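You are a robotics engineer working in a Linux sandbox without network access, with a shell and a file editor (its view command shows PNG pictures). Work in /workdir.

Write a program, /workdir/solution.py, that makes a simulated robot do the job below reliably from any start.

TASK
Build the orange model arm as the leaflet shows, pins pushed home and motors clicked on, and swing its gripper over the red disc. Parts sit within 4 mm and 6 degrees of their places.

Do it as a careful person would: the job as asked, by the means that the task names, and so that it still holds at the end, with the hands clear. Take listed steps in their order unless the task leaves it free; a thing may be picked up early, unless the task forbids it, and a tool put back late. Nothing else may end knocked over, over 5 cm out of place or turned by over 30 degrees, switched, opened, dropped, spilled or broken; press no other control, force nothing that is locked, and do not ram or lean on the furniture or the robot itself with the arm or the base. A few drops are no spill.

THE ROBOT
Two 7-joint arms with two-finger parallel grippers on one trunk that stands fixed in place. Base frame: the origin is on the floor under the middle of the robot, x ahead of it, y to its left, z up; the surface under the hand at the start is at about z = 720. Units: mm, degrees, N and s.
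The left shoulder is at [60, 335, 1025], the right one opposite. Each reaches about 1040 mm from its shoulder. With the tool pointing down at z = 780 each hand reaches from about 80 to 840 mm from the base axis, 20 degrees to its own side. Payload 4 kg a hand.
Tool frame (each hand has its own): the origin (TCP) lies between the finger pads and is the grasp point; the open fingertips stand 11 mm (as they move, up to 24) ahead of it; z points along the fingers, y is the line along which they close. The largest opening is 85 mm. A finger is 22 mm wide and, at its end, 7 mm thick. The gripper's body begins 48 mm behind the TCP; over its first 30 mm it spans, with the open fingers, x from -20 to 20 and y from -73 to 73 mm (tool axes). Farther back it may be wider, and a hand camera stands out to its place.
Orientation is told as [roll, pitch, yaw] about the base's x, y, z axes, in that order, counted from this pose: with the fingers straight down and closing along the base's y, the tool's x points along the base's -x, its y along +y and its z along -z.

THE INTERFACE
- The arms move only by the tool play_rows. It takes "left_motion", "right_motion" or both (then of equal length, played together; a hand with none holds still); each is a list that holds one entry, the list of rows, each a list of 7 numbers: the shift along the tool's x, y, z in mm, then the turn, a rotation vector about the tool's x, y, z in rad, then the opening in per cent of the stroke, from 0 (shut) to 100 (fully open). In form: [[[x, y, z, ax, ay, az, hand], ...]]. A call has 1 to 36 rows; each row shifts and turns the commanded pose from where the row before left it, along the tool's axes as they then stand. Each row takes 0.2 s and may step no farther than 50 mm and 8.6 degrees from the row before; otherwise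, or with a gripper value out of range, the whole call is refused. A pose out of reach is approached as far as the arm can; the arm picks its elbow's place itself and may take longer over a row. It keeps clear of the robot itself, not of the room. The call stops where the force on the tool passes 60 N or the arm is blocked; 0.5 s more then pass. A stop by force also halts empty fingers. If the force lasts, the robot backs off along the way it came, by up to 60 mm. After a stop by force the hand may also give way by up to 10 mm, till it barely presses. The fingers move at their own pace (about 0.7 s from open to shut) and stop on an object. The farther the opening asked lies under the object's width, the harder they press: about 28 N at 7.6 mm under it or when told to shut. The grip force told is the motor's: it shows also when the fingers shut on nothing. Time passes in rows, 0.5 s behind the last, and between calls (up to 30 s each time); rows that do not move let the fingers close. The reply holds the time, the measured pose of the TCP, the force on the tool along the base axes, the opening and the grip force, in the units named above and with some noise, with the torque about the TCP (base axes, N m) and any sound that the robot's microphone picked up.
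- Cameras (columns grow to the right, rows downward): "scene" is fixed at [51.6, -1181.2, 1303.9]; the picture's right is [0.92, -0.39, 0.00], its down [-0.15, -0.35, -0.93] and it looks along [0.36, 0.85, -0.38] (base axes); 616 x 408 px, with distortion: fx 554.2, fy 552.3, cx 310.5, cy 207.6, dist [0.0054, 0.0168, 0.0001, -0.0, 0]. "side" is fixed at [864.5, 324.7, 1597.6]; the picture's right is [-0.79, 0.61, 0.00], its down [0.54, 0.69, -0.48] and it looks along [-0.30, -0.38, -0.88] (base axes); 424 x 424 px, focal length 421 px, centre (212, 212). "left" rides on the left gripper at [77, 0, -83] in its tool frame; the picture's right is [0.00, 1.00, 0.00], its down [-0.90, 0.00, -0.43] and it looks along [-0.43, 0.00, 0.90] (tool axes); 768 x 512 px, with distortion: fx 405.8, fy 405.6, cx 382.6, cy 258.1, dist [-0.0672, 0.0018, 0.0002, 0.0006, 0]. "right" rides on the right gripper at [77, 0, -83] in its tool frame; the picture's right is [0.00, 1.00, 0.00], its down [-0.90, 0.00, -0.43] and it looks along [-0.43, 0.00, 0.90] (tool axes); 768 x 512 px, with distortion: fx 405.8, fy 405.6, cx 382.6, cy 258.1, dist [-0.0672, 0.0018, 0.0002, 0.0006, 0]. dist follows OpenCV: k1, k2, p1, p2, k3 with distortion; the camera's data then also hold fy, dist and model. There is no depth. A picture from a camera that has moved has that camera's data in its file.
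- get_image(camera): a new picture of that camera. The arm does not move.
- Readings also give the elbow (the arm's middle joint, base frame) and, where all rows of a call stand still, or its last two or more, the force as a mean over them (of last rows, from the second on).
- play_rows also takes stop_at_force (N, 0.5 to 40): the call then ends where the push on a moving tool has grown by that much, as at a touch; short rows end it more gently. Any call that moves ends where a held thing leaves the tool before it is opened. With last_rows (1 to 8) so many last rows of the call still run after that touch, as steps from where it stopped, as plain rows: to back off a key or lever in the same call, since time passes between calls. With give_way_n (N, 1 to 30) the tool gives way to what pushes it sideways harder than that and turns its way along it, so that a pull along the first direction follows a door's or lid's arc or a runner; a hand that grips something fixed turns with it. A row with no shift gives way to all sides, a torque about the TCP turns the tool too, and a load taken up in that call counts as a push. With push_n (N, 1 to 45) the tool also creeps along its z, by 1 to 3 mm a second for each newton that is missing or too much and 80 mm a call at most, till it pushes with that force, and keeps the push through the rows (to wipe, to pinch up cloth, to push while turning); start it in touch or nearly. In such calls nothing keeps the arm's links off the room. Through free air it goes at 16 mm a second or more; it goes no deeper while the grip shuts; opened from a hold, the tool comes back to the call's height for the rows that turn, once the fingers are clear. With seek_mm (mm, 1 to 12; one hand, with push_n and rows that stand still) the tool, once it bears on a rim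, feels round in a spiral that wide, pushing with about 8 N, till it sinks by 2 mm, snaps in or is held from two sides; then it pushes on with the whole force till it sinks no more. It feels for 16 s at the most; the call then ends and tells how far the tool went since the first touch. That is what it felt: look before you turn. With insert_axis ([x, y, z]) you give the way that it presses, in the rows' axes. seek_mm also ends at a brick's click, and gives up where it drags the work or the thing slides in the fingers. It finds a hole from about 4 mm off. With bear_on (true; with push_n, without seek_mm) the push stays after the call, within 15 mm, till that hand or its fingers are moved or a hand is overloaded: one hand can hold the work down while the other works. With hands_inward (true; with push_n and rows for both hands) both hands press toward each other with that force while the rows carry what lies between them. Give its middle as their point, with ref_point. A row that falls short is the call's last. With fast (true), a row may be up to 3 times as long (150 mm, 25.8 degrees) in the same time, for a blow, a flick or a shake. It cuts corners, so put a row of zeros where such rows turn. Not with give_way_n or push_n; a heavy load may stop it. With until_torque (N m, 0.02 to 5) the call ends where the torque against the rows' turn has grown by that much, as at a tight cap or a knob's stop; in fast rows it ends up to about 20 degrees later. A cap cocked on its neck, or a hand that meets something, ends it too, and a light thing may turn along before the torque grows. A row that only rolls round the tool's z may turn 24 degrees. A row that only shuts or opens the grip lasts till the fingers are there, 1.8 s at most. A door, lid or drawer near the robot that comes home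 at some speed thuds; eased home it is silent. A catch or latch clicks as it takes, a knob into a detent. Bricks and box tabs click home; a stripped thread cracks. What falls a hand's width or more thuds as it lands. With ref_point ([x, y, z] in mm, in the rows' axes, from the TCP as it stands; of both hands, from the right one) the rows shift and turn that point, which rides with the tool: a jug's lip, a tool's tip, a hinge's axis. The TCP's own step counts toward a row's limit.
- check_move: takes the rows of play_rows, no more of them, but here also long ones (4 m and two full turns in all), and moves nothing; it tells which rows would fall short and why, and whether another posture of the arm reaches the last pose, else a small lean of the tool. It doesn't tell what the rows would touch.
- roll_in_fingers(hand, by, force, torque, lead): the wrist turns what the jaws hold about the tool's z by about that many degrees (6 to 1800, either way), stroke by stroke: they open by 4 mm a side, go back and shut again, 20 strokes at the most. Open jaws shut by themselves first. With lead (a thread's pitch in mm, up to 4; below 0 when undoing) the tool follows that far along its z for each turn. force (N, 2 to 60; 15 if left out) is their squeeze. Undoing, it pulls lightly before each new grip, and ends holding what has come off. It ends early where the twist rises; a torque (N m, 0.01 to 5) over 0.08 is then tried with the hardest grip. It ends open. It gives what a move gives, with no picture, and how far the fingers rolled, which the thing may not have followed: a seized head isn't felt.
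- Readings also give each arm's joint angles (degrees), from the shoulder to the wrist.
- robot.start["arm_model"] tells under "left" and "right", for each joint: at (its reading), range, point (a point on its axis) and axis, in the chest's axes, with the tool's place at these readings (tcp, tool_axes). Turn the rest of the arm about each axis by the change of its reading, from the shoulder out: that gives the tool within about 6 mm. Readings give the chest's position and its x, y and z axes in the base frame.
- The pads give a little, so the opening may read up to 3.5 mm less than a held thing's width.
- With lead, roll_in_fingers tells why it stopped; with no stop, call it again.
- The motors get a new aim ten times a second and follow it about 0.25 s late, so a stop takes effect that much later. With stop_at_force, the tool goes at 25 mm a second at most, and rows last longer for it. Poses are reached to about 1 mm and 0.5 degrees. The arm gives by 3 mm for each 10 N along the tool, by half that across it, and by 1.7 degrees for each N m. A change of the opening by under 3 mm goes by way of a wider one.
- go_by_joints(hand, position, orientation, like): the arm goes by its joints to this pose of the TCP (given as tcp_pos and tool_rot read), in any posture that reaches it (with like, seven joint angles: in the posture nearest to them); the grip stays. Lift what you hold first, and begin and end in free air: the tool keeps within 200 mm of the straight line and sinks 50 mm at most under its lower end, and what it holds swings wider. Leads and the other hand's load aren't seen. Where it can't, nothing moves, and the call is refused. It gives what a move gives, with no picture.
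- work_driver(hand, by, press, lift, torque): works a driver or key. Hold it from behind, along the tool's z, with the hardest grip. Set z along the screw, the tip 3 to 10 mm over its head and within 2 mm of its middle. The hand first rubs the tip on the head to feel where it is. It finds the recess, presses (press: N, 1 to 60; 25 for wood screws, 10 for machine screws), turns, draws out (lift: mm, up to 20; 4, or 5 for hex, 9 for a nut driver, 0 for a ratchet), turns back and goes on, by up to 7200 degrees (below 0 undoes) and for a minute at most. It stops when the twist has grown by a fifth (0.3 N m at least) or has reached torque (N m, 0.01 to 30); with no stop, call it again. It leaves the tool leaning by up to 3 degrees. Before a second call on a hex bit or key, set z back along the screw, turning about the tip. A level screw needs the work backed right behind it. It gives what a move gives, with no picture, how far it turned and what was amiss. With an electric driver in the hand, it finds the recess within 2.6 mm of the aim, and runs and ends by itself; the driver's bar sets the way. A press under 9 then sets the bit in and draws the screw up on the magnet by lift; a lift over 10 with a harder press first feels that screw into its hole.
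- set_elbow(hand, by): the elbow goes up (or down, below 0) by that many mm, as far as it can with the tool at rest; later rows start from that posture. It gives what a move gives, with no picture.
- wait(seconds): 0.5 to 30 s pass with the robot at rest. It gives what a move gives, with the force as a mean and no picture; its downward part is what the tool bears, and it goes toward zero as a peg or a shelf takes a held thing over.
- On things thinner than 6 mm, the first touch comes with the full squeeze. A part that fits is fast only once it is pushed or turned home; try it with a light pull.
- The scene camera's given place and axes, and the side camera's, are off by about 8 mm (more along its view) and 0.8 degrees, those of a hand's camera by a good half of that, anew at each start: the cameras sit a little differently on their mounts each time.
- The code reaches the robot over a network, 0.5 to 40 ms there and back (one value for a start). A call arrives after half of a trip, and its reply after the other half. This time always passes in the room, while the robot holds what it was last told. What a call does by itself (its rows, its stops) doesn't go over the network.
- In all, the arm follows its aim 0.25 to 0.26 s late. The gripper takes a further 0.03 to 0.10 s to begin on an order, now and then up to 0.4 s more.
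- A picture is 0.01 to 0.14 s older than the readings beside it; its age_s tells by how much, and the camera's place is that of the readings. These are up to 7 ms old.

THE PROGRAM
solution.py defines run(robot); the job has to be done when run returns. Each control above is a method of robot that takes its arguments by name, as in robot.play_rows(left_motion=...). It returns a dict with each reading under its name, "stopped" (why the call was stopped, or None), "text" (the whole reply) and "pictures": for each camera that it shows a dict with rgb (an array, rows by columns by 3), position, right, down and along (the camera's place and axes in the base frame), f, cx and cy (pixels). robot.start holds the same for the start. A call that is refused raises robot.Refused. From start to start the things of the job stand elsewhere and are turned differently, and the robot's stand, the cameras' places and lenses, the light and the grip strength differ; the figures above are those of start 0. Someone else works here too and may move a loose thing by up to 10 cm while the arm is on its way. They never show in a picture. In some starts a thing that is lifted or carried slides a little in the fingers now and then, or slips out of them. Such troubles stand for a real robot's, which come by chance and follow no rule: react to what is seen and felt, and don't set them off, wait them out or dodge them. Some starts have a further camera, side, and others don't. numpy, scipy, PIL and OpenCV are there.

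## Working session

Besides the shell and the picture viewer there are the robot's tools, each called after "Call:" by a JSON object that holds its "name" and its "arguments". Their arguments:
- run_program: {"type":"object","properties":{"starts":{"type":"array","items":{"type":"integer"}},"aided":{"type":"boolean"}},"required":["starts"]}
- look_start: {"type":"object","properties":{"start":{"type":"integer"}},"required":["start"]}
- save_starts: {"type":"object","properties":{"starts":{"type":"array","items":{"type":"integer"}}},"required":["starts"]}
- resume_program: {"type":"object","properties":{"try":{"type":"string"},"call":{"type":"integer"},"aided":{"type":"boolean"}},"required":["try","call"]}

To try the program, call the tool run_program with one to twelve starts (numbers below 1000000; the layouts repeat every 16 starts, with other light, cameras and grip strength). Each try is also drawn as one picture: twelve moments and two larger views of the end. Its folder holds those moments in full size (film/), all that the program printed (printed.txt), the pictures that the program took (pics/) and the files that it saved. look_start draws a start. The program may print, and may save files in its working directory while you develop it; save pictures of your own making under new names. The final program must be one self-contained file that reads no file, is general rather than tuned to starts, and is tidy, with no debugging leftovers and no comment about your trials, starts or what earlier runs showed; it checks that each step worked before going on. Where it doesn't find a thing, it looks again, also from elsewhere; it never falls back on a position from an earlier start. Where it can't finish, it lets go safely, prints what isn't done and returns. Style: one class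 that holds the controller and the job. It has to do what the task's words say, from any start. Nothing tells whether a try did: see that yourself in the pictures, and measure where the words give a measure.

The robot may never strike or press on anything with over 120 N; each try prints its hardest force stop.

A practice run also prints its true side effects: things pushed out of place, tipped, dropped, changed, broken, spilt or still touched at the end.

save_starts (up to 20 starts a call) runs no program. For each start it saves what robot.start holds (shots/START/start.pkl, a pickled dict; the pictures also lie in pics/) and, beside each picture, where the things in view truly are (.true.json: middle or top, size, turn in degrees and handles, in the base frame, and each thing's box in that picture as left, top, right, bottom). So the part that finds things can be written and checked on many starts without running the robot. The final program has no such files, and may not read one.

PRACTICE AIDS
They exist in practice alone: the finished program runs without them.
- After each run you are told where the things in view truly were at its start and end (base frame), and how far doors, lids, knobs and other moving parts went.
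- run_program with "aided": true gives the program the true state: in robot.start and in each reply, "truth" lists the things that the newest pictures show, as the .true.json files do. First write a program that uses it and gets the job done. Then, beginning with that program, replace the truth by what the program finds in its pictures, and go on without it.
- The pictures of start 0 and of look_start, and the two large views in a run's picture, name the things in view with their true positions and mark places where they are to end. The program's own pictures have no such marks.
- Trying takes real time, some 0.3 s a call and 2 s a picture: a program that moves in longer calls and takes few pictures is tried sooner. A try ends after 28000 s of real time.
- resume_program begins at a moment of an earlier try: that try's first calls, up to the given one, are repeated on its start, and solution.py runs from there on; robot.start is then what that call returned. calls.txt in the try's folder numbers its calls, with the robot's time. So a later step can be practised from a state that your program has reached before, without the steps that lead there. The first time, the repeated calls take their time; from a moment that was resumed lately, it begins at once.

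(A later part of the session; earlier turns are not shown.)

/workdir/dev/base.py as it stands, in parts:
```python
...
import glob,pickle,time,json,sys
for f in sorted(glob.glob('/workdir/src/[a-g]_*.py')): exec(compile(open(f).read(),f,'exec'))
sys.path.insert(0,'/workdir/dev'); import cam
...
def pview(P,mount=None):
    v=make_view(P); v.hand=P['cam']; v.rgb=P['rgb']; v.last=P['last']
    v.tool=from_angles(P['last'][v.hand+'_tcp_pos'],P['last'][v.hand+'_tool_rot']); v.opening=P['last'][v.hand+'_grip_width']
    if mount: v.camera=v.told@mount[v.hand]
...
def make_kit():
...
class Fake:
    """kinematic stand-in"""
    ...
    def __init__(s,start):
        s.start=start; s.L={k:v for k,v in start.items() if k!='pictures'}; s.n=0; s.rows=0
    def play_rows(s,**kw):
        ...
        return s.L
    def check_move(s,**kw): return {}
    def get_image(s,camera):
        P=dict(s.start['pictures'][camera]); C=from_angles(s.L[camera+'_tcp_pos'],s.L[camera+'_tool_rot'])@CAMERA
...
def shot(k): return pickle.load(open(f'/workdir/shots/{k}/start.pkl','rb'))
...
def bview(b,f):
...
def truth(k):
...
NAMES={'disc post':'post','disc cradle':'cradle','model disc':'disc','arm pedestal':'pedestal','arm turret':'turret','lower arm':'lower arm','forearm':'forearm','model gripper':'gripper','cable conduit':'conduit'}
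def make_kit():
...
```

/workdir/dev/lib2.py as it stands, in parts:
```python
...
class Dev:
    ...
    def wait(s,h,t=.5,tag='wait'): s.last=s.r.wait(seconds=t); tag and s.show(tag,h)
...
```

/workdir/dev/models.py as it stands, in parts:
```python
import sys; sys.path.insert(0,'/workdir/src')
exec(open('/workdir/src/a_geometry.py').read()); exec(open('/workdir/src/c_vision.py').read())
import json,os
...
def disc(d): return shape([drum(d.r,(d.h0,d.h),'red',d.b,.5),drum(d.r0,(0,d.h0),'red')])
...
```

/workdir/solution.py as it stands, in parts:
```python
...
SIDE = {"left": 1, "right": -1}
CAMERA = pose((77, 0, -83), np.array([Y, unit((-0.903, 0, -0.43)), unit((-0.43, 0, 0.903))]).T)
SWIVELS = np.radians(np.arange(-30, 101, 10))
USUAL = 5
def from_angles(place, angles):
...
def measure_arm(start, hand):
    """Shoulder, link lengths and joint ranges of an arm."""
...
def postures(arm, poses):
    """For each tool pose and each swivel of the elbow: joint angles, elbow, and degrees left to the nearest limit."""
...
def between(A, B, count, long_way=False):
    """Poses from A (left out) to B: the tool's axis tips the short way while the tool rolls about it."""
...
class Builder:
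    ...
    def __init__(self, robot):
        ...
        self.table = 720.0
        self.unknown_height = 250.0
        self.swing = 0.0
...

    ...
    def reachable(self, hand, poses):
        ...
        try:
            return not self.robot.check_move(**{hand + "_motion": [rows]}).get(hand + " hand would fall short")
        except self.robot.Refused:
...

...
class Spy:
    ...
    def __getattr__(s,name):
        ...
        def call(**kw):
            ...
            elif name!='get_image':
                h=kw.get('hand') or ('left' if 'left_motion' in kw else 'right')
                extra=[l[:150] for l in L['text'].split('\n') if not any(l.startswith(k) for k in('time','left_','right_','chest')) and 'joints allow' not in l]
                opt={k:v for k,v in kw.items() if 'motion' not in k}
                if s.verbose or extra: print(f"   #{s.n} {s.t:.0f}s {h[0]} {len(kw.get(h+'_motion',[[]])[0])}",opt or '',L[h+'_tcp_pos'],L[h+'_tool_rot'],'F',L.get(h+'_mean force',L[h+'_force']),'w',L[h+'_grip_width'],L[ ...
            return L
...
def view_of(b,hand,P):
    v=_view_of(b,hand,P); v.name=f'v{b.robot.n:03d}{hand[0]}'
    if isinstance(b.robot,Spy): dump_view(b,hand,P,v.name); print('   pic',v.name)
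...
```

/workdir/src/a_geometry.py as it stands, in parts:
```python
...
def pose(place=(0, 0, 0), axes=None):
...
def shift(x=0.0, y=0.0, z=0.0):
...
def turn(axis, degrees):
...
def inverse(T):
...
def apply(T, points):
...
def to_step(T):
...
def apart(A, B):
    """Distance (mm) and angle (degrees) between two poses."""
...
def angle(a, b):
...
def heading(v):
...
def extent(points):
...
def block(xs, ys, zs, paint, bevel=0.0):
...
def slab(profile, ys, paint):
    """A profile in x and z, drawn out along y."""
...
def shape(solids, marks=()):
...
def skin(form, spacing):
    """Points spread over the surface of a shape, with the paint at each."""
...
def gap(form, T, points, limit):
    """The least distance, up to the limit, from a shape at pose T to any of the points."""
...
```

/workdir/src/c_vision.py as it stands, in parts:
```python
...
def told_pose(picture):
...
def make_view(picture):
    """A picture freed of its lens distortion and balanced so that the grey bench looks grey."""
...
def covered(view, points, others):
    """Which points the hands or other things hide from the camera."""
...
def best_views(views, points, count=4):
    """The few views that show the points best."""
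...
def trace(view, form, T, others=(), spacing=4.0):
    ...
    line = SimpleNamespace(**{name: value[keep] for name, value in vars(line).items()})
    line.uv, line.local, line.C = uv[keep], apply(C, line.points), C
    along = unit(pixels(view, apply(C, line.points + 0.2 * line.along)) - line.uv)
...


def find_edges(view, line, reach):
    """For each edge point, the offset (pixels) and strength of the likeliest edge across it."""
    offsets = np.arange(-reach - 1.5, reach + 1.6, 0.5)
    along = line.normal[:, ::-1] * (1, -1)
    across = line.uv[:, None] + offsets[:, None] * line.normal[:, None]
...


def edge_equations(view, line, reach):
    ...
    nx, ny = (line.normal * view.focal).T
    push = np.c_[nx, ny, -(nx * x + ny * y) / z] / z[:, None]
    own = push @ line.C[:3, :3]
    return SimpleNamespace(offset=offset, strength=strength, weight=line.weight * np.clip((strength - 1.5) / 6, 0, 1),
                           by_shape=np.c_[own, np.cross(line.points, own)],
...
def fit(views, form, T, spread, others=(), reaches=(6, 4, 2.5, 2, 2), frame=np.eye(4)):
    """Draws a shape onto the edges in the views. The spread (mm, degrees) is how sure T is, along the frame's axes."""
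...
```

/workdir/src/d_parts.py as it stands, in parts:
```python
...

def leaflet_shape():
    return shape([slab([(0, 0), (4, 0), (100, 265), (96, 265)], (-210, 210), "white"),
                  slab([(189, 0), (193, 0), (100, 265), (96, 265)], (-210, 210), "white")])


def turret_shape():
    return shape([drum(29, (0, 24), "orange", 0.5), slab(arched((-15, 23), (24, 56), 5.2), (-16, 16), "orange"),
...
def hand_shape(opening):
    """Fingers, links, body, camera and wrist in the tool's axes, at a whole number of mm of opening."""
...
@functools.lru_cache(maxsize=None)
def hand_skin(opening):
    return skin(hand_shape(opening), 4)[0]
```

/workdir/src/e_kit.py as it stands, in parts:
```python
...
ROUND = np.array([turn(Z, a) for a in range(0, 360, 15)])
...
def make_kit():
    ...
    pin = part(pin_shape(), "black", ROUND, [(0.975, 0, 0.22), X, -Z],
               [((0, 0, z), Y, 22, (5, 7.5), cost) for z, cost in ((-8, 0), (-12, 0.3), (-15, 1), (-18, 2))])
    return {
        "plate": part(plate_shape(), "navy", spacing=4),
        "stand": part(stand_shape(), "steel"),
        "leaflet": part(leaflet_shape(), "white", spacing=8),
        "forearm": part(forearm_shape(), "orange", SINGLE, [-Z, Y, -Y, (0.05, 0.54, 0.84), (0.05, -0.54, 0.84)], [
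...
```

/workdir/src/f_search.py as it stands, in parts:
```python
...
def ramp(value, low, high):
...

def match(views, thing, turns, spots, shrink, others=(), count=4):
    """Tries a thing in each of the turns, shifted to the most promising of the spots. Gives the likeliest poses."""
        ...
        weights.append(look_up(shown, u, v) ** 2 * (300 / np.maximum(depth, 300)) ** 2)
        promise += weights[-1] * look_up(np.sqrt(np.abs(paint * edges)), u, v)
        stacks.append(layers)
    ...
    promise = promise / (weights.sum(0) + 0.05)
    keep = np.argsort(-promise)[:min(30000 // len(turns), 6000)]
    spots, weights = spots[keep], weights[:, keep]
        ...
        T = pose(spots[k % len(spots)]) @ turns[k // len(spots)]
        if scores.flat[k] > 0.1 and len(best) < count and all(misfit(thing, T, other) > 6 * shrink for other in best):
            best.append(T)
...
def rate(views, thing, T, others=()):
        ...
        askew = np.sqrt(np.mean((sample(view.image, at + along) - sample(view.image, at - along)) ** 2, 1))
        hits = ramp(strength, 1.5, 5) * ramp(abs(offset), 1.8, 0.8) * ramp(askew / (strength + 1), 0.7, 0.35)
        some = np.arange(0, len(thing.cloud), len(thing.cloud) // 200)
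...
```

View /workdir/v/a.png

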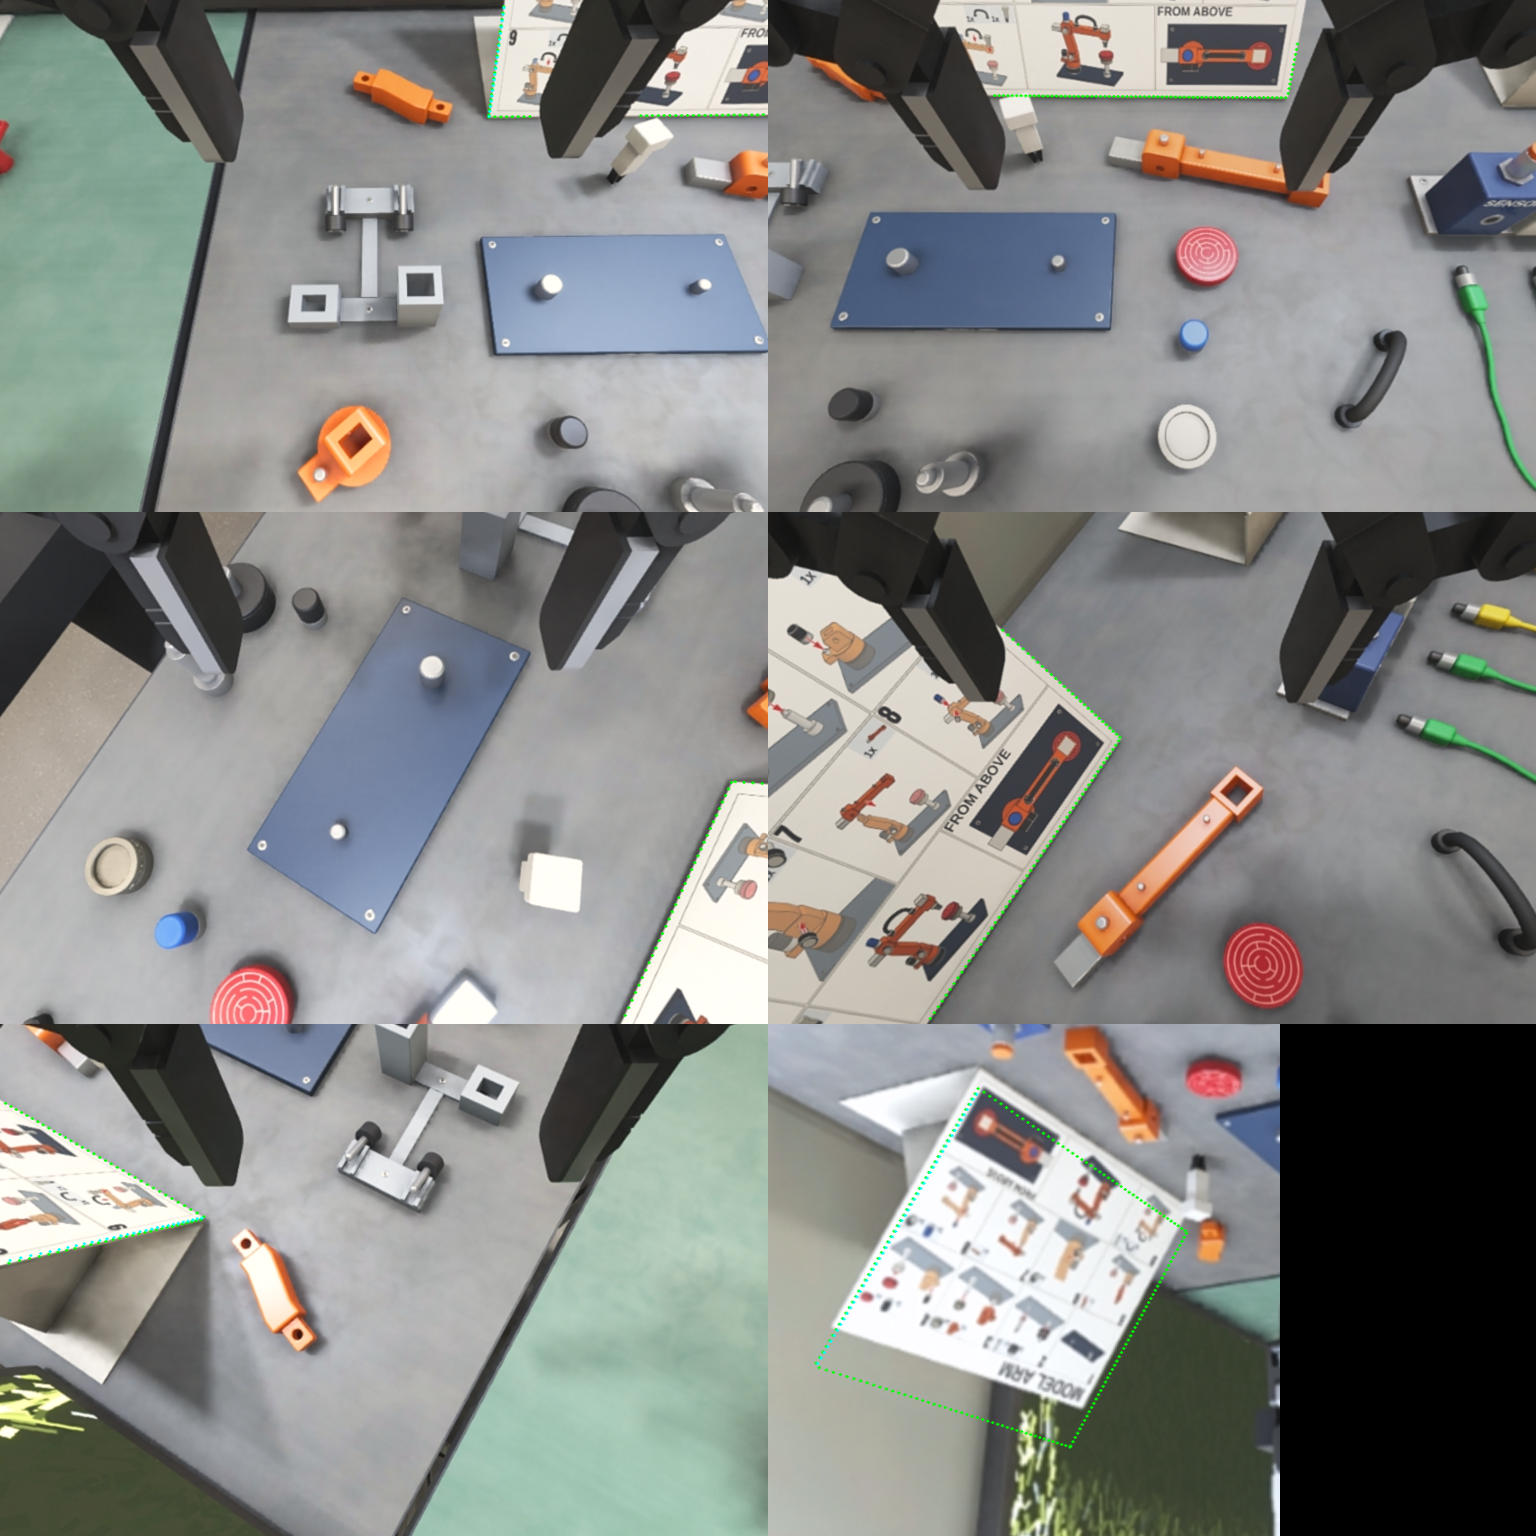

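```bash
cd /workdir; python3 - <<'E'
s=open('src/d_parts.py').read()
a=s.index('def leaflet_shape'); b=s.index('def turret_shape')
s=s[:a]+'''def leaflet_shape():
    return shape([slab([(0, 5), (1.8, 4), (150.3, 261.2), (148.5, 262.2)], (-210, 210), "white"),
                  block((0, 193), (-210, 210), (0, 2), "white")])


'''+s[b:]
open('src/d_parts.py','w').write(s)

s=open('src/a_geometry.py').read()
s=s.rstrip('\n')+'''


def least_gap(form, T, clouds, limit):
    """The same, to several clouds of points."""
    beyond = abs(apply(inverse(T), [cloud.middle for cloud in clouds] or np.zeros((0, 3))) - form.middle) - form.reach
    for cloud, away in zip(clouds, np.linalg.norm(np.maximum(beyond, 0), axis=1)):
        if away < cloud.radius + limit:
            limit = gap(form, T, cloud.points, limit)
    return limit


def placed(body, T):
    """The points on a body at pose T, with a ball around them."""
    return SimpleNamespace(points=apply(T, body.cloud), middle=apply(T, body.form.middle), radius=body.form.radius)
'''
open('src/a_geometry.py','w').write(s)

s=open('src/d_parts.py').read()
s=s.replace('''def hand_skin(opening):
    return skin(hand_shape(opening), 4)[0]''','''def hand_body(opening):
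    return SimpleNamespace(form=hand_shape(opening), cloud=skin(hand_shape(opening), 4)[0])''')
open('src/d_parts.py','w').write(s)

s=open('src/c_vision.py').read()
s=s.replace("line.uv, line.local, line.C = uv[keep], apply(C, line.points), C","line.uv, line.local, line.C, line.zoom = uv[keep], apply(C, line.points), C, max(1, 250 / distance)")
s=s.replace('''    """For each edge point, the offset (pixels) and strength of the likeliest edge across it."""
''','''    """For each edge point, the offset (pixels) and strength of the likeliest edge across it."""
    reach = round(2 * reach * line.zoom) / 2
''')
s=s.replace('''/ z] / z[:, None]
''','''/ z] / z[:, None] / line.zoom
''')
s=s.replace("return SimpleNamespace(offset=offset, strength=strength, weight=","return SimpleNamespace(offset=offset / line.zoom, weight=")
open('src/c_vision.py','w').write(s)

s=open('src/f_search.py').read()
s=s.replace("ramp(abs(offset), 1.8, 0.8)","ramp(abs(offset) / line.zoom, 1.8, 0.8)")
s=s.replace("def match(views, thing, turns, spots, shrink, others=(), count=4):","def match(views, thing, turns, spots, shrink, others=(), effort=1):")
s=s.replace("len(best) < count","len(best) < 2 + 2 * effort")
s=s.replace("keep = np.argsort(-promise)[:min(30000 // len(turns), 6000)]","keep = np.argsort(-promise)[:effort * min(30000 // len(turns), 6000)]")
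s=s.replace("promise += weights[-1] * look_up(np.sqrt(np.abs(paint * edges)), u, v)","""likely = np.sqrt(np.abs(paint * edges))
        promise += weights[-1] * look_up(likely / (cv2.blur(likely, (5 * size, 5 * size)) + 0.1), u, v)""")
open('src/f_search.py','w').write(s)

s=open('src/e_kit.py').read()
s=s.replace('''((-8, 0), (-12, 0.3), (-15, 1), (-18, 2))])''','''((-8, 0), (-12, 0.3), (-15, 1), (-18, 2))]
               + [((0, 0, 20), Y, 8, (3,), 3)])''')
s=s.replace('"leaflet": part(leaflet_shape(), "white", spacing=8)','"leaflet": part(leaflet_shape(), "white", spacing=10)')
s=s.rstrip('\n')+'''
STEP = {each.name: each for each in STEPS}
RACK = [shift(x, 98, 15.8) @ turn(X, -65) for x in (15, 85)]
'''
open('src/e_kit.py','w').write(s)
E
cat > src/g_builder.py <<'E'


# ---------------------------------------------------------------- the job

OTHER = {"left": "right", "right": "left"}
OPEN = 85.0
HOVER = 70.0
ASIDE = -25.0
FIXTURES = ("plate", "stand", "leaflet")
FOUND = 0.5

# How sure a pose is before a fit: mm along and degrees about three axes.
RESTING = (15, 15, 0.03, 0.03, 0.03, 12)
LEANING = (8, 8, 8, 10, 10, 10)
GRIPPED = (3, 0.3, 3, 1, 6, 1)
SEATED = (1, 1, 0.5, 1, 1, 3)


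class Stuck(Exception):
    """The job cannot go on."""


def cheapest(costs, judge, bound=np.inf):
    """The best option below the bound, where judge(k) makes option k with a cost of at least costs[k], or None."""
    best = None
    for k in np.argsort(costs):
        if costs[k] >= bound:
            break
        option = judge(k)
        if option and option.cost < bound:
            best, bound = option, option.cost
    return best


def grid(xs, ys, zs):
    return np.stack(np.meshgrid(xs, ys, zs), -1).reshape(-1, 3).astype(float)


def backed(T, distance):
    """A tool pose drawn back along the fingers."""
    return T @ shift(z=-distance)


class Builder:
    """Finds the parts of the model arm, puts them together as the leaflet shows, and swings the arm over the disc."""

    def __init__(self, robot):
        self.robot, self.reading = robot, robot.start
        self.kit = make_kit()
        self.arms = {hand: measure_arm(robot.start, hand) for hand in SIDE}
        self.aim = {hand: self.tool(hand) for hand in SIDE}
        self.opening = dict.fromkeys(SIDE, OPEN)
        self.mounts = {hand: inverse(self.aim[hand]) @ told_pose(robot.start["pictures"][hand]) for hand in SIDE}
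        self.table = 720.0
        self.unknown_height = 265.0
        self.places = {}
        self.held = {}
        self.missing = {}
        self.built = []
        self.clicks = 0
        self.swung = False

    # ------------------------------------------------------------ moving

    def tool(self, hand):
        return from_angles(self.reading[hand + "_tcp_pos"], self.reading[hand + "_tool_rot"])

    def width(self, hand):
        return float(np.clip(self.reading[hand + "_grip_width"], 0, OPEN))

    def holder(self, name):
        return next((hand for hand, load in self.held.items() if load.name == name), None)

    def rows(self, hand, poses):
        chain = [self.aim[hand], *poses]
        return {hand + "_motion": [[[*map(float, to_step(inverse(a) @ b)), 100 * self.opening[hand] / OPEN]
                                    for a, b in zip(chain, poses)]]}

    def play(self, hand, poses, **options):
        """Runs the tool through the poses. False if it was stopped, fell short or lost its load."""
        for first in range(0, len(poses), 36):
            self.reading = self.robot.play_rows(**self.rows(hand, poses[first:first + 36]), **options)
            self.clicks += sum("heard" in line and ("snap" in line or "click" in line)
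                               for line in self.reading["text"].splitlines())
            through = not self.reading["stopped"] and "out of reach" not in self.reading["text"]
            self.aim[hand] = poses[first:first + 36][-1] if through and "push_n" not in options else self.tool(hand)
            if hand in self.held and not through and self.width(hand) < self.held[hand].width - 5:
                self.reading = self.robot.wait(seconds=0.7)
            for each in [each for each in self.held if self.width(each) < 2.5]:
                name = self.held.pop(each).name
                print(f"The {name} slipped out of the fingers.")
                self.missing[name], through = np.r_[self.tool(each)[:2, 3], self.table], False
            if not through:
                return False
        return True

    @staticmethod
    def line(A, B, pace=40.0, long_way=False):
        distance, degrees = apart(A, B)
        count = max(distance / pace, (360 - degrees if long_way else degrees) / 7, 1)
        while True:
            poses = between(A, B, int(np.ceil(count)), long_way)
            if max(apart(a, b)[1] for a, b in zip([A, *poses], poses)) < 8.3:
                return list(poses)
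            count *= 1.15

    def move(self, hand, T, pace=20.0, **options):
        return self.play(hand, self.line(self.aim[hand], T, pace), **options)

    def set_fingers(self, hand, opening):
        if abs(opening - self.opening[hand]) > 0.5:
            self.opening[hand] = float(opening)
            self.play(hand, [self.aim[hand]] * 2)

    def creep(self, hand, T, way, stages):
        """Comes up to T along a way, correcting at each stage what friction in the joints has left over."""
        for count, back in enumerate((*stages, 0, 0, 0)):
            now = self.tool(hand)
            error = T[:3, 3] - now[:3, 3]
            if count > len(stages) and np.linalg.norm(np.cross(error, way)) < 0.45 and abs(error @ way) < 1:
                break
            self.aim[hand] = now
            if not self.move(hand, shift(*(-way * back)) @ T, 10, stop_at_force=6):
                return False
        return True

    def strain(self, hand, poses):
        """What it costs the arm to hold each pose: tilt, joints near their limits, reaching across. inf: out of reach."""
        arm, poses = self.arms[hand], np.asarray(poses)
        flat = poses.reshape(-1, 4, 4)
        cost = np.full(len(flat), np.inf)
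        wrist = flat[:, :3, 3] - arm.hand * flat[:, :3, 2]
        tilt, across = angle(flat[:, :3, 2], -Z), -arm.side * wrist[:, 1]
        near = (np.linalg.norm(wrist - arm.shoulder, axis=1) < arm.upper + arm.fore) & (tilt < 125) & (across < 260)
        if near.any():
            bent = postures(arm, flat[near])
            room = (bent.room - abs(np.degrees(SWIVELS) - 25) / 15).max(1)
            room = np.minimum(room, arm.limits[6, 1] - abs(bent.joints[:, USUAL, 6]))
            cost[near] = np.where(room > 3, (tilt[near] / 35) ** 2 + ramp(room, 15, 3) * 3
                                  + ramp(across[near], -150, 260) * 1.5, np.inf)
        return cost.reshape(poses.shape[:-2])

    def scenery(self, *but):
        """Shape and pose of every known thing."""
        poses = {**self.places, **{load.name: self.tool(hand) @ inverse(load.pose) for hand, load in self.held.items()}}
        return [(self.kit[name].form, T) for name, T in poses.items() if name not in but]

    def obstacles(self, *but):
        """Points on every thing that lies about, and fences where the neighbours' work begins."""
        clouds = [placed(self.kit[name], T) for name, T in self.places.items() if name not in but]
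        for xs in ((-420, -440), (500, 520, 560, 600)) if "plate" in self.places else ():
            fence = apply(self.places["plate"], grid(xs, np.arange(-100, 400, 15), np.arange(10, 101, 15)))
            clouds.append(SimpleNamespace(**extent(fence)))
        return clouds

    def height(self, form, T):
        return (form.points @ T[2, :3]).min() + T[2, 3] - self.table - self.unknown_height

    def bodies(self, hand, T):
        """The hand, and its load if it has one, each with its pose when the tool is at T."""
        loads = [self.held[hand]] if hand in self.held else []
        return [(hand_body(2 * round(self.width(hand) / 2)), T)] + [(self.kit[load.name], T @ inverse(load.pose))
                                                                    for load in loads]

    def clearance(self, hand, T, clouds, limit):
        """How far the hand and its load would stay from the clouds and the table."""
        for body, P in self.bodies(hand, T):
            limit = least_gap(body.form, P, clouds, min(limit, self.height(body.form, P)))
        return limit

    def routes(self, hand, start, goal):
        """Ways from start to goal that keep clear of things, the lowest first: straight, or up, across and down."""
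        arm, other = self.arms[hand], OTHER[hand]
        clouds = self.obstacles() + [placed(body, T) for body, T in self.bodies(other, self.tool(other))]
        ends = [self.clearance(hand, T, clouds, 25) - 1.5 for T in (start, goal)]
        for lift in (None, 0, 30, 60, 100, 150, 210):
            corners = [start.copy(), goal.copy()]
            if lift is not None:
                corners[0][2, 3] = corners[1][2, 3] = max(start[2, 3], goal[2, 3]) + lift
            up, down = self.line(start, corners[0], 25), self.line(corners[1], goal, 25)
            for long_way in (False, True):
                across = self.line(*corners, long_way=long_way)
                bent = postures(arm, [start] + up + across + down)
                if (bent.room.max(1)[1:].min() < min(1, bent.room[0].max() - 1)
                        or abs(np.diff(bent.joints[:, USUAL, 6])).max() > 200):
                    continue
                needs = [(T, min(end, 8)) for part, end in zip((up, down), ends) for T in part]
                for T in across:
                    away = [apart(T, end) for end in (start, goal)]
                    needs.append((T, min(22, *(end + 0.4 * mm + 0.5 * degrees for end, (mm, degrees) in zip(ends, away)))))
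                if all(self.clearance(hand, T, clouds, need + 1) > need for T, need in needs):
                    yield [T for leg, A in zip((up, across, down), (start, *corners))
                           if len(leg) > 1 or max(apart(A, leg[0])) > 0.01 for T in leg + leg[-1:]]

    def reachable(self, hand, poses):
        try:
            reply = self.robot.check_move(**self.rows(hand, poses[::-(len(poses) // 34 + 1)][::-1]))
        except self.robot.Refused:
            return False
        return not reply.get(hand + " hand would fall short")

    def travel(self, hand, goal, detour=True):
        """Takes the hand through free air to the goal. False if it doesn't get there or loses its load."""
        if apart(self.aim[hand], self.tool(hand))[0] > 3:
            self.aim[hand] = self.tool(hand)
        for poses in itertools.islice(self.routes(hand, self.aim[hand], goal), 4):
            if not poses or self.reachable(hand, poses):
                return self.play(hand, poses) and apart(self.tool(hand), goal)[0] < 8
        home = from_angles((470, 200 * SIDE[hand], self.table + 330), (0, 0, 90 * SIDE[hand]))
        return detour and self.travel(hand, home, False) and self.travel(hand, goal, False)

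    def park(self, hand):
        goal = from_angles((370, 450 * SIDE[hand], self.table + 290), (0, 0, 70 * SIDE[hand]))
        return apart(self.tool(hand), goal)[0] < 30 or self.travel(hand, goal)
E
cat > src/h_seeing.py <<'E'

    # ------------------------------------------------------------ seeing

    def view_of(self, hand, picture):
        view, other = make_view(picture), OTHER[hand]
        view.hand, view.tool, view.camera = hand, self.tool(hand), self.tool(hand) @ self.mounts[hand]
        view.screens = [(shape(hand_shape(round(self.width(hand))).solids[:8]), view.tool, 0.5),
                        (hand_shape(round(self.width(other))), self.tool(other), 1.5)]
        return view

    def look(self, hand):
        return self.view_of(hand, self.robot.get_image(camera=hand)["pictures"][hand])

    def look_at(self, target, distance, unlike=(), hands=tuple(SIDE), slants=(10, 30), ways=range(0, 360, 30), name=None):
        """A picture of a spot, from a free place that differs from the views given: a list of one view, or of none."""
        eyes = [turn(Z, way) @ turn(Y, slant) @ shift(z=distance) for slant in slants for way in ways]
        poses = np.array([pose(target) @ eye @ turn(X, 180) @ roll @ inverse(CAMERA) for eye in eyes for roll in ROUND[::2]])
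        hands = [hand for hand in hands if hand not in self.held]
        clouds, spots, form = self.obstacles(), target + grid(*[(-12, 12)] * 2, (0, 15)), hand_shape(round(OPEN))
        costs = [np.zeros(0)]
        for hand in hands:
            cost = self.strain(hand, poses) + np.array([np.dot(apart(self.aim[hand], T), (1 / 400, 1 / 120)) for T in poses])
            for view in unlike:
                cost += 4 * ramp(angle((poses @ CAMERA)[:, :3, 3] - target, view.camera[:3, 3] - target), 45, 10)
                cost += 3 * (view.hand == hand) * ramp(np.array([apart(view.tool, T)[1] for T in poses]), 90, 20)
            costs.append(cost)
        costs = np.concatenate(costs)

        def judge(k):
            hand, T = hands[k // len(poses)], poses[k % len(poses)]
            eye = SimpleNamespace(screens=[], camera=T @ CAMERA)
            if min(least_gap(form, T, clouds, 26), self.height(form, T)) > 25:
                return SimpleNamespace(k=k, hand=hand, pose=T,
                                       cost=costs[k] + 8 * covered(eye, spots, self.scenery(name, "plate")).mean())

        for _ in range(3):
            best = cheapest(costs, judge)
            if best is None:
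                break
            if self.park(OTHER[best.hand]) and self.travel(best.hand, best.pose):
                self.set_fingers(best.hand, OPEN)
                return [self.look(best.hand)]
            costs[best.k] = np.inf
        return []

    def middle(self, name, T=None):
        return apply(self.places[name] if T is None else T, self.kit[name].form.middle)

    def refine(self, name, views, T, spread, reaches=(6, 4, 2.5, 2, 2), axes=None):
        """Fits a thing to the views from pose T; the spread is along the room's axes, or those given."""
        thing, others = self.kit[name], self.scenery(name)
        frame = inverse(T) @ (pose(self.middle(name, T)) if axes is None else axes)
        views = best_views(views, apply(T, thing.cloud[::len(thing.cloud) // 20]))
        T = fit(views, thing.form, T, spread, others, reaches, frame)
        score, share = rate(views, thing, T, others)
        return SimpleNamespace(pose=T, score=score, share=share)

    def overlaps(self, name, T):
        """Whether a thing at T would lie deep in the table or in another known thing."""
        cloud = apply(T, self.kit[name].cloud[::5])
        return cloud[:, 2].min() < self.table - 3 or any(gap(form, P, cloud, 0) < -3.5 for form, P in self.scenery(name))

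    def settle_on(self, name, views, T):
        """The best fit near T: lying flat, or else leaning on something."""
        best = self.refine(name, views, T, RESTING, (8, 5, 3, 2, 2))
        if 0.15 < best.score < 0.8 and name not in FIXTURES:
            if least_gap(self.kit[name].form, best.pose, self.obstacles(name), 6) < 6:
                leaning = self.refine(name, views, best.pose, LEANING, (12, 10, 8, 6, 4, 2.5, 2, 2))
                if leaning.score > best.score + 0.05:
                    return leaning
        return best

    def search(self, name, views, rests, effort=1):
        """Looks for a thing in the views, lying on the table or the plate in one of the rests."""
        thing = self.kit[name]
        shrink = 4 if thing.form.radius > 100 else 2
        pitch = 2.0 * shrink
        spots = grid(np.arange(340, 1050 if name == "leaflet" else 980, pitch), np.arange(-750, 700, pitch), [self.table])
        if "plate" in self.places and name != "plate":
            x, y, _ = apply(inverse(self.places["plate"]), spots).T
            spots[:, 2] += 10 * ((abs(x - 70) < 125) & (abs(y) < 60))
            spots = spots[(x > -420) & (x < 560)]
        best = SimpleNamespace(pose=None, score=0.0, share=0.0)
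        for rest in rests if views else ():
            rest = shift(*-apply(rest, thing.form.middle)[:2]) @ rest
            radius = np.linalg.norm(apply(rest, thing.form.points)[:, :2], axis=1).max()
            repeats = sum(angle(twin[:3, :3] @ rest[2, :3], rest[2, :3]) < 1 for twin in thing.twins)
            yaws = np.arange(0, 360 / repeats, min(15, np.degrees(1.5 * pitch / radius)))
            if name in FIXTURES:
                yaws = yaws[abs((yaws - heading(X if name == "leaflet" else -Y) + 180) % 360 - 180) < 25]
            for T in match(views, thing, [turn(Z, yaw) @ rest for yaw in yaws], spots, shrink, self.scenery(name), effort):
                found = self.settle_on(name, views, T)
                if found.score > best.score and found.share > 0.45 and not self.overlaps(name, found.pose):
                    best = found
                if best.score > (0.75 if len(rests) == 1 else 0.82):
                    return best
        return best

    def recognise(self, name, views, effort=1):
        """The best pose of a part in the views: lying as usual, in the rack if it is a pin, or in any other way."""
        rests, options = self.kit[name].rests, []
        for slot in RACK if "pin" in name else ():
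            found = self.refine(name, views, self.places["stand"] @ slot, (3, 3, 1, 4, 4, 4))
            if found.score > FOUND and not any(
                    other != name and self.kit[other] is self.kit[name] and misfit(self.kit[name], T, found.pose) < 10
                    for other, T in self.places.items()):
                return found
        options.append(self.search(name, views, rests[:1], effort))
        if options[0].score < 0.75 and effort > 1:
            options.append(self.search(name, views, rests[1:], effort))
        return max(options, key=lambda found: found.score)

    def find(self, name):
        """Looks for a missing part from ever new places: around where it was last, then all over the bench."""
        near, views = self.missing[name], []
        tour = sorted(apply(self.places["plate"], grid((-230, 70, 370), (-110, 130), [0])),
                      key=lambda spot: np.linalg.norm(spot - near))
        for target in [near, near] + 2 * tour:
            self.unknown_height = 60.0
            views = views[-4:] + self.look_at(target, 380, views[-4:])
            found = self.recognise(name, views[-2:], 2)
            if found.score > 0.35:
                views += self.look_at(self.middle(name, found.pose), 270, views[-2:], slants=(15, 35))
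                found = max(self.settle_on(name, views[-3:], found.pose), self.recognise(name, views[-3:], 2),
                            key=lambda each: each.score)
            if found.score > FOUND and found.share > 0.9:
                self.places[name], self.unknown_height = found.pose, 0.0
                del self.missing[name]
                return self.check_around(views[-3:], name)
        raise Stuck(f"the {name} was not found")

    def lose(self, name):
        """Notes that a part is not where it was thought to be, and so is nothing that stood on it."""
        for each in [each.name for each in STEPS if each.parent == name and each.name in self.built]:
            self.lose(each)
        self.missing[name] = np.r_[self.middle(name)[:2], self.table]
        self.built, self.swung = [each for each in self.built if each != name], False
        del self.places[name]

    def check_around(self, views, but):
        """Follows the loose parts that the views show well, and notes those that are gone."""
        for name in [name for name in self.places if name not in (but, *FIXTURES, *self.built)]:
            score, share = rate(views, self.kit[name], self.places[name], self.scenery(name))
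            if share > 0.8 and score < 0.3:
                found = self.refine(name, views, self.places[name], RESTING, (10, 6, 4, 2.5, 2))
                if found.score > FOUND:
                    self.places[name] = found.pose
                elif found.score < 0.3:
                    self.lose(name)

    def gauge(self, views, names, reaches, seen=None):
        """Fits the mounts of both cameras, the table's height and the named things to the views."""
        for reach in reaches:
            things = [(self.kit[name].form, self.places[name]) for name in names]
            self.mounts, poses, rise = calibrate(views, things, self.mounts, reach, seen)
            self.places.update(zip(names, poses))
            self.table, seen = self.table + rise, None
            for view in views:
                view.camera = view.tool @ self.mounts[view.hand]

    def find_fixture(self, name, views, target, distance, **aspect):
        """Finds the plate, the stand or the leaflet in the last views, taking more of them if need be."""
        for count in range(6):
            found = [self.search(name, [view], self.kit[name].rests, 2) for view in views[-1 if count else 0:]]
            if any(each.score > 0.4 for each in found):
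                self.places[name] = max(found, key=lambda each: each.score).pose
                return views
            views = views + self.look_at(target + 150 * Y * (0, 1, -1)[count % 3], distance, views, **aspect)
        raise Stuck(f"the {name} was not found")

    def tour(self):
        """Finds the plate and the leaflet, then takes pictures of the plate from all sides and of the whole bench."""
        views = [self.view_of(hand, self.robot.start["pictures"][hand]) for hand in SIDE]
        views = self.find_fixture("plate", views, np.array([620, 0, self.table]), 480)
        centre, gauges = self.middle("plate"), []
        views += self.find_fixture("leaflet", [], np.array([880, centre[1], self.table + 100]), 540,
                                   hands=["right"], slants=(45, 55), ways=(165, 180, 195))
        self.unknown_height = 120.0
        for hand, x in (("right", 760), ("right", 450), ("right", None), ("left", None), ("left", 450), ("left", 760)):
            if x:
                views += self.look_at(np.array([x, centre[1] + 300 * SIDE[hand], self.table]), 400, [], [hand], (10, 25, 40))
            else:
                for _ in range(3):
                    gauges += self.look_at(centre, 320, gauges, [hand], (15, 30))
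        return views, gauges

    def survey(self, views, gauges):
        """Gauges both hand cameras on the plate, finds every part, and gauges the cameras again on them all."""
        seen = [self.refine("plate", [view], self.places["plate"], (15, 15, 15, 1.5, 1.5, 3),
                            (24, 16, 10, 6, 4, 2.5, 2)).pose for view in gauges]
        self.gauge(gauges, ["plate"], (2, 4, 3, 2), seen)
        views = views + gauges
        for view in views:
            view.camera = view.tool @ self.mounts[view.hand]
        self.places["leaflet"] = self.refine("leaflet", views, self.places["leaflet"], RESTING, (14, 9, 6, 4, 2.5)).pose
        self.places["leaflet"][2, 3] = self.table
        stand = self.refine("stand", views, self.places["plate"] @ shift(-220, -15), RESTING)
        if stand.score > 0.35:
            self.places["stand"] = stand.pose
        else:
            self.find_fixture("stand", views, stand.pose[:3, 3], 330)
        for effort in (1, 4):
            for name in [name for name in self.kit if name not in self.places]:
                found = self.recognise(name, views, effort)
                if found.score > (0.6 if effort == 1 else FOUND):
                    self.places[name] = found.pose
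            self.gauge(views, [name for name in self.places if name != "leaflet"], (2.5,))
        self.missing = {name: self.middle("plate") for name in self.kit if name not in self.places}
        self.unknown_height = 0.0
E
python3 - <<'E'
s=open('/workdir/dev/base.py').read()
s=s.replace("for f in sorted(glob.glob('/workdir/src/[a-g]_*.py')): exec(compile(open(f).read(),f,'exec'))","_src=''.join(open(f).read() for f in sorted(glob.glob('/workdir/src/[a-k]_*.py'))); open('/tmp/all.py','w').write(_src); exec(compile(_src,'/tmp/all.py','exec'))")
open('/workdir/dev/base.py','w').write(s)
E
cat > dev/mk.sh <<'E'
#!/bin/bash
cd /workdir; cat src/[a-k]_*.py dev/harness.py "$@" > solution.py; python3 -m py_compile solution.py; rm -rf __pycache__
E
cat > dev/harness.py <<'E'


# ================= dev harness
import pickle,time,os,traceback,copy,builtins
np.set_printoptions(suppress=True,linewidth=200,precision=1)
_log=open('log.txt','w',buffering=1)
def log(*a): builtins.print(*a,file=_log)
def print(*a): builtins.print(*a); log('>>',*a)
STATE=('arms','aim','opening','mounts','table','unknown_height','places','held','missing','built','clicks','swung')
class Spy:
    def __init__(s,r): s.r=r; s.start=r.start; s.Refused=r.Refused; s.n=0; s.t=0; s.t0=time.time(); s.wall=0; s.depth=0
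    def __getattr__(s,name):
        f=getattr(s.r,name)
        def call(**kw):
            t=time.time(); pad='  '*s.depth
            try: L=f(**kw)
            except s.Refused as e: log(pad,'REFUSED',name,str(e)[:200]); s.n+=1; raise
            s.wall+=time.time()-t; s.n+=1; s.t=L.get('time',s.t)
            if name=='check_move':
                if any('fall short' in k and v for k,v in L.items()): log(pad,'check:',L['text'][:300].replace('\n',' | '))
            elif name!='get_image':
                h=kw.get('hand') or ('left' if 'left_motion' in kw else 'right')
                extra=[l[:260] for l in L['text'].split('\n') if not any(l.startswith(k) for k in('time','left_','right_','chest')) and 'joints allow' not in l]
                opt={k:(np.round(v,2).tolist()) for k,v in kw.items() if 'motion' not in k}
                log(pad,f"#{s.n} {s.t:.0f}s {h[0]} {len(kw.get(h+'_motion',[[]])[0])}",opt or '',L[h+'_tcp_pos'],L[h+'_tool_rot'],'F',L.get(h+'_mean force',L[h+'_force']),'w',L[h+'_grip_width'],L[h+'_gripper_force'],*extra)
            return L
        return call
def state_of(b): return {k:getattr(b,k) for k in STATE}
def dump_view(b,hand,P,name):
    P=dict(P); P['last']={k:v for k,v in b.reading.items() if k!='pictures'}; P['cam']=hand
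    P['state']=state_of(b)
    P['rgb']=cv2.imencode('.png',P['rgb'])[1]
    pickle.dump(P,open(name+'.pkl','wb'))
_view_of=Builder.view_of
def view_of(b,hand,P):
    v=_view_of(b,hand,P); v.name=f'v{b.robot.n:03d}{hand[0]}'
    if isinstance(b.robot,Spy): dump_view(b,hand,P,v.name); log('  '*b.robot.depth,'pic',v.name)
    return v
Builder.view_of=view_of
def brief(x):
    if isinstance(x,np.ndarray) and x.shape==(4,4): return f'<{x[:3,3]} {Rotation.from_matrix(x[:3,:3]).as_euler("xyz",degrees=True)}>'
    if isinstance(x,SimpleNamespace):
        if hasattr(x,'image'): return getattr(x,'name','view')
        if hasattr(x,'parent'): return x.name
        return '{'+' '.join(f'{k}={brief(v)}' for k,v in vars(x).items() if not callable(v))+'}'
    if isinstance(x,(list,tuple)): return '['+' '.join(brief(v) for v in x[:6])+']'
    if isinstance(x,(float,np.floating)): return f'{x:.2f}'
    return str(x)[:80]
def watch(*names,enter=True):
    for n in names:
        def mk(n,f):
            def g(b,*a,**k):
                r=b.robot; t=time.time(); w=r.wall
                if enter:
                    log('  '*r.depth+f'{n}(',*[brief(x) for x in a],f') @{r.n}')
                    if n in('assemble','swing','inspect_all'): pickle.dump((state_of(b),r.n),open(f's{r.n:03d}.pkl','wb'))
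                r.depth+=1
                try: out=f(b,*a,**k)
                finally: r.depth-=1
                if enter: log('  '*r.depth+f'={n}',brief(out),f'cpu {time.time()-t-r.wall+w:.1f}')
                else: log('  '*r.depth+f'{n}(',*[brief(x) for x in a[:2]],') =',brief(out),f'cpu {time.time()-t-r.wall+w:.1f}')
                return out
            return g
        if hasattr(Builder,n): setattr(Builder,n,mk(n,getattr(Builder,n)))
def resume(robot,f):
    b=Builder.__new__(Builder); st,n=pickle.load(open(f,'rb')); vars(b).update(st)
    b.robot=Spy(robot); b.robot.n=n; b.reading=robot.start; b.kit=make_kit(); return b
E
cat > dev/x2.py <<'E'
watch('find_fixture','tour','survey','find'); watch('recognise',enter=False)
def run(robot):
    r=Spy(robot); b=Builder(r)
    views,gauges=b.tour(); log([v.name for v in gauges])
    b.survey(views,gauges)
    pickle.dump((state_of(b),r.n),open(f's{r.n:03d}.pkl','wb'))
    print('missing',list(b.missing),'real',round(time.time()-r.t0),'robot',round(r.wall))
E
bash dev/mk.sh dev/x2.py; cat > dev/t14.py <<'E'
exec(open('dev/base.py').read())
for k in map(int,sys.argv[1:]):
    b=Builder(Fake(shot(k)))
    vs=[bview(b,f) for f in sorted(glob.glob(f'runs/010_start{k}/v*.pkl'))]
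    b.find_fixture('plate',vs[:2],None,0)
    L={0:(898,-174,0),13:(936,-129,-5),15:(890,-127,3),5:(920,-40,0)}[k]; b.places['leaflet']=pose((*L[:2],720))@turn(Z,L[2])@shift(-96.5)
    rec=b.recognise
    def recognise(n,v,e):
        t=time.time(); r=rec(n,v,e)
        tr=[x['centre'] for x in truth(k) if NAMES.get(x['name'])==n or (n[-3:]==x['name'][-3:] and n[-3:] in('tor','pin'))]
        print('  ',n,e,r.pose is not None and b.middle(n,r.pose),tr,round(r.score,2),round(r.share,2),round(time.time()-t,1)); return r
    b.recognise=recognise
    b.survey(vs[:2]+vs[5:7]+vs[10:],vs[2:5]+vs[7:10]); print(k,b.missing.keys(),b.places['plate'][:3,3],b.places['leaflet'][:3,3],(inverse(b.places['plate'])@b.places['stand'])[:3,3])
E
(python3 -u dev/t14.py 0 5 > /tmp/a.txt 2>&1 & python3 -u dev/t14.py 13 15 > /tmp/b.txt 2>&1; wait; cat /tmp/a.txt /tmp/b.txt)
```

```text
   forearm 1 [ 689.89 -288.48  742.27] [[690.0, -289.0, 742.0]] 0.6 1.86 2.5
   lower arm 1 [828.96 143.61 733.82] [[829.0, 142.0, 734.0]] 0.79 1.92 2.5
   turret 1 [437.06 195.84 748.02] [[437.0, 197.0, 748.0]] 0.87 1.58 1.4
   disc 1 [ 586.25 -273.78  729.27] [[586.0, -274.0, 729.0]] 0.78 2.0 0.7
   blue motor 1 [ 507.41 -258.51  735.07] [[451.0, 17.0, 735.0], [507.0, -258.0, 735.0]] 0.77 2.0 0.7
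   pedestal 1 [381.52  -0.77 743.17] [[382.0, 0.0, 743.0]] 0.87 1.65 0.8
   conduit 1 [ 475.75 -406.71  743.04] [[476.0, -407.0, 743.0]] 0.91 1.69 1.5
   shoulder pin 1 [665.74 216.1  739.05] [[666.0, 215.0, 740.0], [665.0, 145.0, 739.0]] 0.67 1.98 0.2
   elbow pin 1 [666.03 146.33 739.22] [[666.0, 215.0, 740.0], [665.0, 145.0, 739.0]] 0.51 2.0 0.5
   black motor 1 [449.96  16.56 735.07] [[451.0, 17.0, 735.0], [507.0, -258.0, 735.0]] 0.91 2.0 0.8
   gripper 1 [711.53 -92.72 760.02] [[711.0, -93.0, 760.0]] 0.71 2.0 1.8
   cradle 1 [ 428.79 -244.32  729.87] [[429.0, -250.0, 730.0]] 0.47 2.0 1.3
   post 1 [401.97 -77.21 754.52] [[402.0, -77.0, 754.0]] 0.67 2.0 2.2
   forearm 4 [ 690.21 -288.62  742.77] [[690.0, -289.0, 742.0]] 0.8 1.84 2.7
   elbow pin 4 [664.87 145.71 739.79] [[666.0, 215.0, 740.0], [665.0, 145.0, 739.0]] 0.71 2.0 0.5
   cradle 4 [ 428.99 -249.4   730.37] [[429.0, -250.0, 730.0]] 0.79 2.0 12.3
0 dict_keys([]) [575.93  10.13 720.46] [ 802.75 -173.9   720.02] [-220.12  -14.78   -0.02]
   forearm 1 [ 679.46 -329.37  743.3 ] [[679.0, -335.0, 742.0]] 0.44 1.82 2.2
   lower arm 1 [775.12  -9.79 734.84] [[774.0, -9.0, 734.0]] 0.76 1.94 2.2
   turret 1 [494.21  -6.5  749.04] [[495.0, -8.0, 748.0]] 0.74 1.97 2.1
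   disc 1 [ 487.99 -312.01  730.3 ] [[488.0, -312.0, 729.0]] 0.49 2.0 1.1
   blue motor 1 [ 488.04 -244.38  736.1 ] [[510.0, 298.0, 735.0], [490.0, -244.0, 735.0]] 0.71 2.0 1.4
   pedestal 1 [516.86 116.22 744.2 ] [[516.0, 114.0, 743.0]] 0.61 2.0 1.7
   conduit 1 [ 596.68 -281.03  744.07] [[597.0, -281.0, 743.0]] 0.54 2.0 1.9
   shoulder pin 1 [717.85 215.12 740.08] [[716.0, 215.0, 740.0], [715.0, 145.0, 739.0]] 0.59 1.95 0.2
   elbow pin 1 [717.85 215.12 740.08] [[716.0, 215.0, 740.0], [715.0, 145.0, 739.0]] 0.59 1.95 0.2
   black motor 1 [510.21 298.95 736.1 ] [[510.0, 298.0, 735.0], [490.0, -244.0, 735.0]] 0.82 1.55 0.6
   gripper 1 [492.54 189.13 761.05] [[492.0, 189.0, 760.0]] 0.47 1.99 1.8
   cradle 1 [ 755.5  -155.7   730.89] [[756.0, -154.0, 730.0]] 0.73 1.87 1.3
   post 1 [512.09 -89.69 755.55] [[513.0, -90.0, 754.0]] 0.57 2.0 1.4
   forearm 4 [ 680.08 -329.32  742.51] [[679.0, -335.0, 742.0]] 0.51 1.77 25.1
   disc 4 [ 487.75 -312.1   729.51] [[488.0, -312.0, 729.0]] 0.69 2.0 7.7
   conduit 4 [ 597.05 -280.59  743.28] [[597.0, -281.0, 743.0]] 0.81 2.0 1.8
   shoulder pin 4 [715.62 215.65 739.41] [[716.0, 215.0, 740.0], [715.0, 145.0, 739.0]] 0.7 2.0 0.2
   elbow pin 4 [715.65 144.68 739.56] [[716.0, 215.0, 740.0], [715.0, 145.0, 739.0]] 0.64 2.0 0.5
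   gripper 4 [492.51 189.61 760.26] [[492.0, 189.0, 760.0]] 0.75 1.99 2.1
   post 4 [512.71 -89.84 754.76] [[513.0, -90.0, 754.0]] 0.58 2.0 9.0
5 dict_keys([]) [625.89   9.72 719.93] [827.75 -40.53 721.05] [-220.28  -14.74    0.01]
   forearm 1 [ 720.98 -256.89  739.05] [[721.0, -257.0, 742.0]] 0.67 1.9 2.4
   lower arm 1 [856.95 247.05 730.6 ] [[600.0, 188.0, 738.0]] 0.2 1.57 2.9
   turret 1 [849.13 236.32 744.8 ] [[848.0, 237.0, 748.0]] 0.7 1.67 1.9
   disc 1 [ 418.01 -377.94  726.05] [[418.0, -378.0, 729.0]] 0.77 1.54 0.7
   blue motor 1 [ 550.79 -229.63  731.85] [[741.0, -82.0, 735.0], [551.0, -227.0, 735.0]] 0.6 2.0 1.7
   pedestal 1 [457.67 259.61 739.95] [[458.0, 261.0, 743.0]] 0.73 1.87 1.6
   conduit 1 [607.16  84.55 739.81] [[607.0, 84.0, 743.0]] 0.82 2.0 1.6
   shoulder pin 1 [716.03 213.49 736.35] [[716.0, 215.0, 740.0], [715.0, 145.0, 739.0]] 0.6 2.0 0.2
   elbow pin 1 [716.03 213.49 736.35] [[716.0, 215.0, 740.0], [715.0, 145.0, 739.0]] 0.6 2.0 0.2
   black motor 1 [741.63 -81.64 731.85] [[741.0, -82.0, 735.0], [551.0, -227.0, 735.0]] 0.69 2.0 2.0
   gripper 1 [475.4  -49.49 756.8 ] [[476.0, -49.0, 760.0]] 0.66 1.96 2.5
   cradle 1 [ 518.02 -331.67  726.65] [[518.0, -332.0, 730.0]] 0.73 2.0 1.4
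   post 1 [435.84  28.1  751.3 ] [[436.0, 29.0, 754.0]] 0.6 1.95 2.5
   lower arm 4 [599.86 187.52 737.02] [[600.0, 188.0, 738.0]] 0.81 1.82 2.4
   shoulder pin 4 [715.51 213.73 737.63] [[716.0, 215.0, 740.0], [715.0, 145.0, 739.0]] 0.58 1.99 0.2
   elbow pin 4 [715.25 143.68 737.95] [[716.0, 215.0, 740.0], [715.0, 145.0, 739.0]] 0.57 2.0 0.5
   post 4 [436.16  28.67 753.09] [[436.0, 29.0, 754.0]] 0.74 1.95 12.4
13 dict_keys([]) [626.12   9.84 719.18] [ 840.29 -121.16  716.8 ] [-220.27  -14.97    0.01]
   forearm 1 [ 705.61 -262.9   742.56] [[705.0, -263.0, 742.0]] 0.77 1.89 1.7
   lower arm 1 [572.06  11.38 745.65] [[572.0, 11.0, 745.0]] 0.4 2.0 4.4
   turret 1 [473.42 138.18 748.3 ] [[474.0, 138.0, 748.0]] 0.77 1.49 1.4
   disc 1 [ 502.47 -382.77  729.55] [[502.0, -383.0, 729.0]] 0.62 2.0 1.1
   blue motor 1 [442.11 246.17 735.35] [[688.0, -23.0, 735.0], [442.0, 246.0, 735.0]] 0.73 1.41 1.6
   pedestal 1 [811.11 190.62 743.46] [[811.0, 191.0, 743.0]] 0.73 1.61 1.6
   conduit 1 [ 419.8  -274.99  743.32] [[420.0, -275.0, 743.0]] 0.78 2.0 1.4
   shoulder pin 1 [665.75 164.25 739.26] [[666.0, 165.0, 740.0], [665.0, 95.0, 739.0]] 0.6 1.97 0.2
   elbow pin 1 [665.75 164.25 739.26] [[666.0, 165.0, 740.0], [665.0, 95.0, 739.0]] 0.6 1.97 0.2
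   black motor 1 [688.85 -23.1  735.35] [[688.0, -23.0, 735.0], [442.0, 246.0, 735.0]] 0.82 2.0 0.6
   gripper 1 [461.37 -61.17 760.3 ] [[461.0, -61.0, 760.0]] 0.71 2.0 1.7
   cradle 1 [ 632.1  -426.79  730.15] [[633.0, -427.0, 730.0]] 0.64 2.0 1.3
   post 1 [ 501.65 -311.64  754.81] [[502.0, -312.0, 754.0]] 0.73 2.0 1.7
   lower arm 4 [572.02  10.71 744.65] [[572.0, 11.0, 745.0]] 0.85 2.0 19.3
   shoulder pin 4 [665.27 165.14 738.5 ] [[666.0, 165.0, 740.0], [665.0, 95.0, 739.0]] 0.71 1.98 0.2
   elbow pin 4 [665.03  95.23 738.89] [[666.0, 165.0, 740.0], [665.0, 95.0, 739.0]] 0.61 2.0 0.4
15 dict_keys([]) [575.9  -40.03 719.24] [ 796.09 -134.77  720.31] [-220.04  -14.6     0.  ]
```

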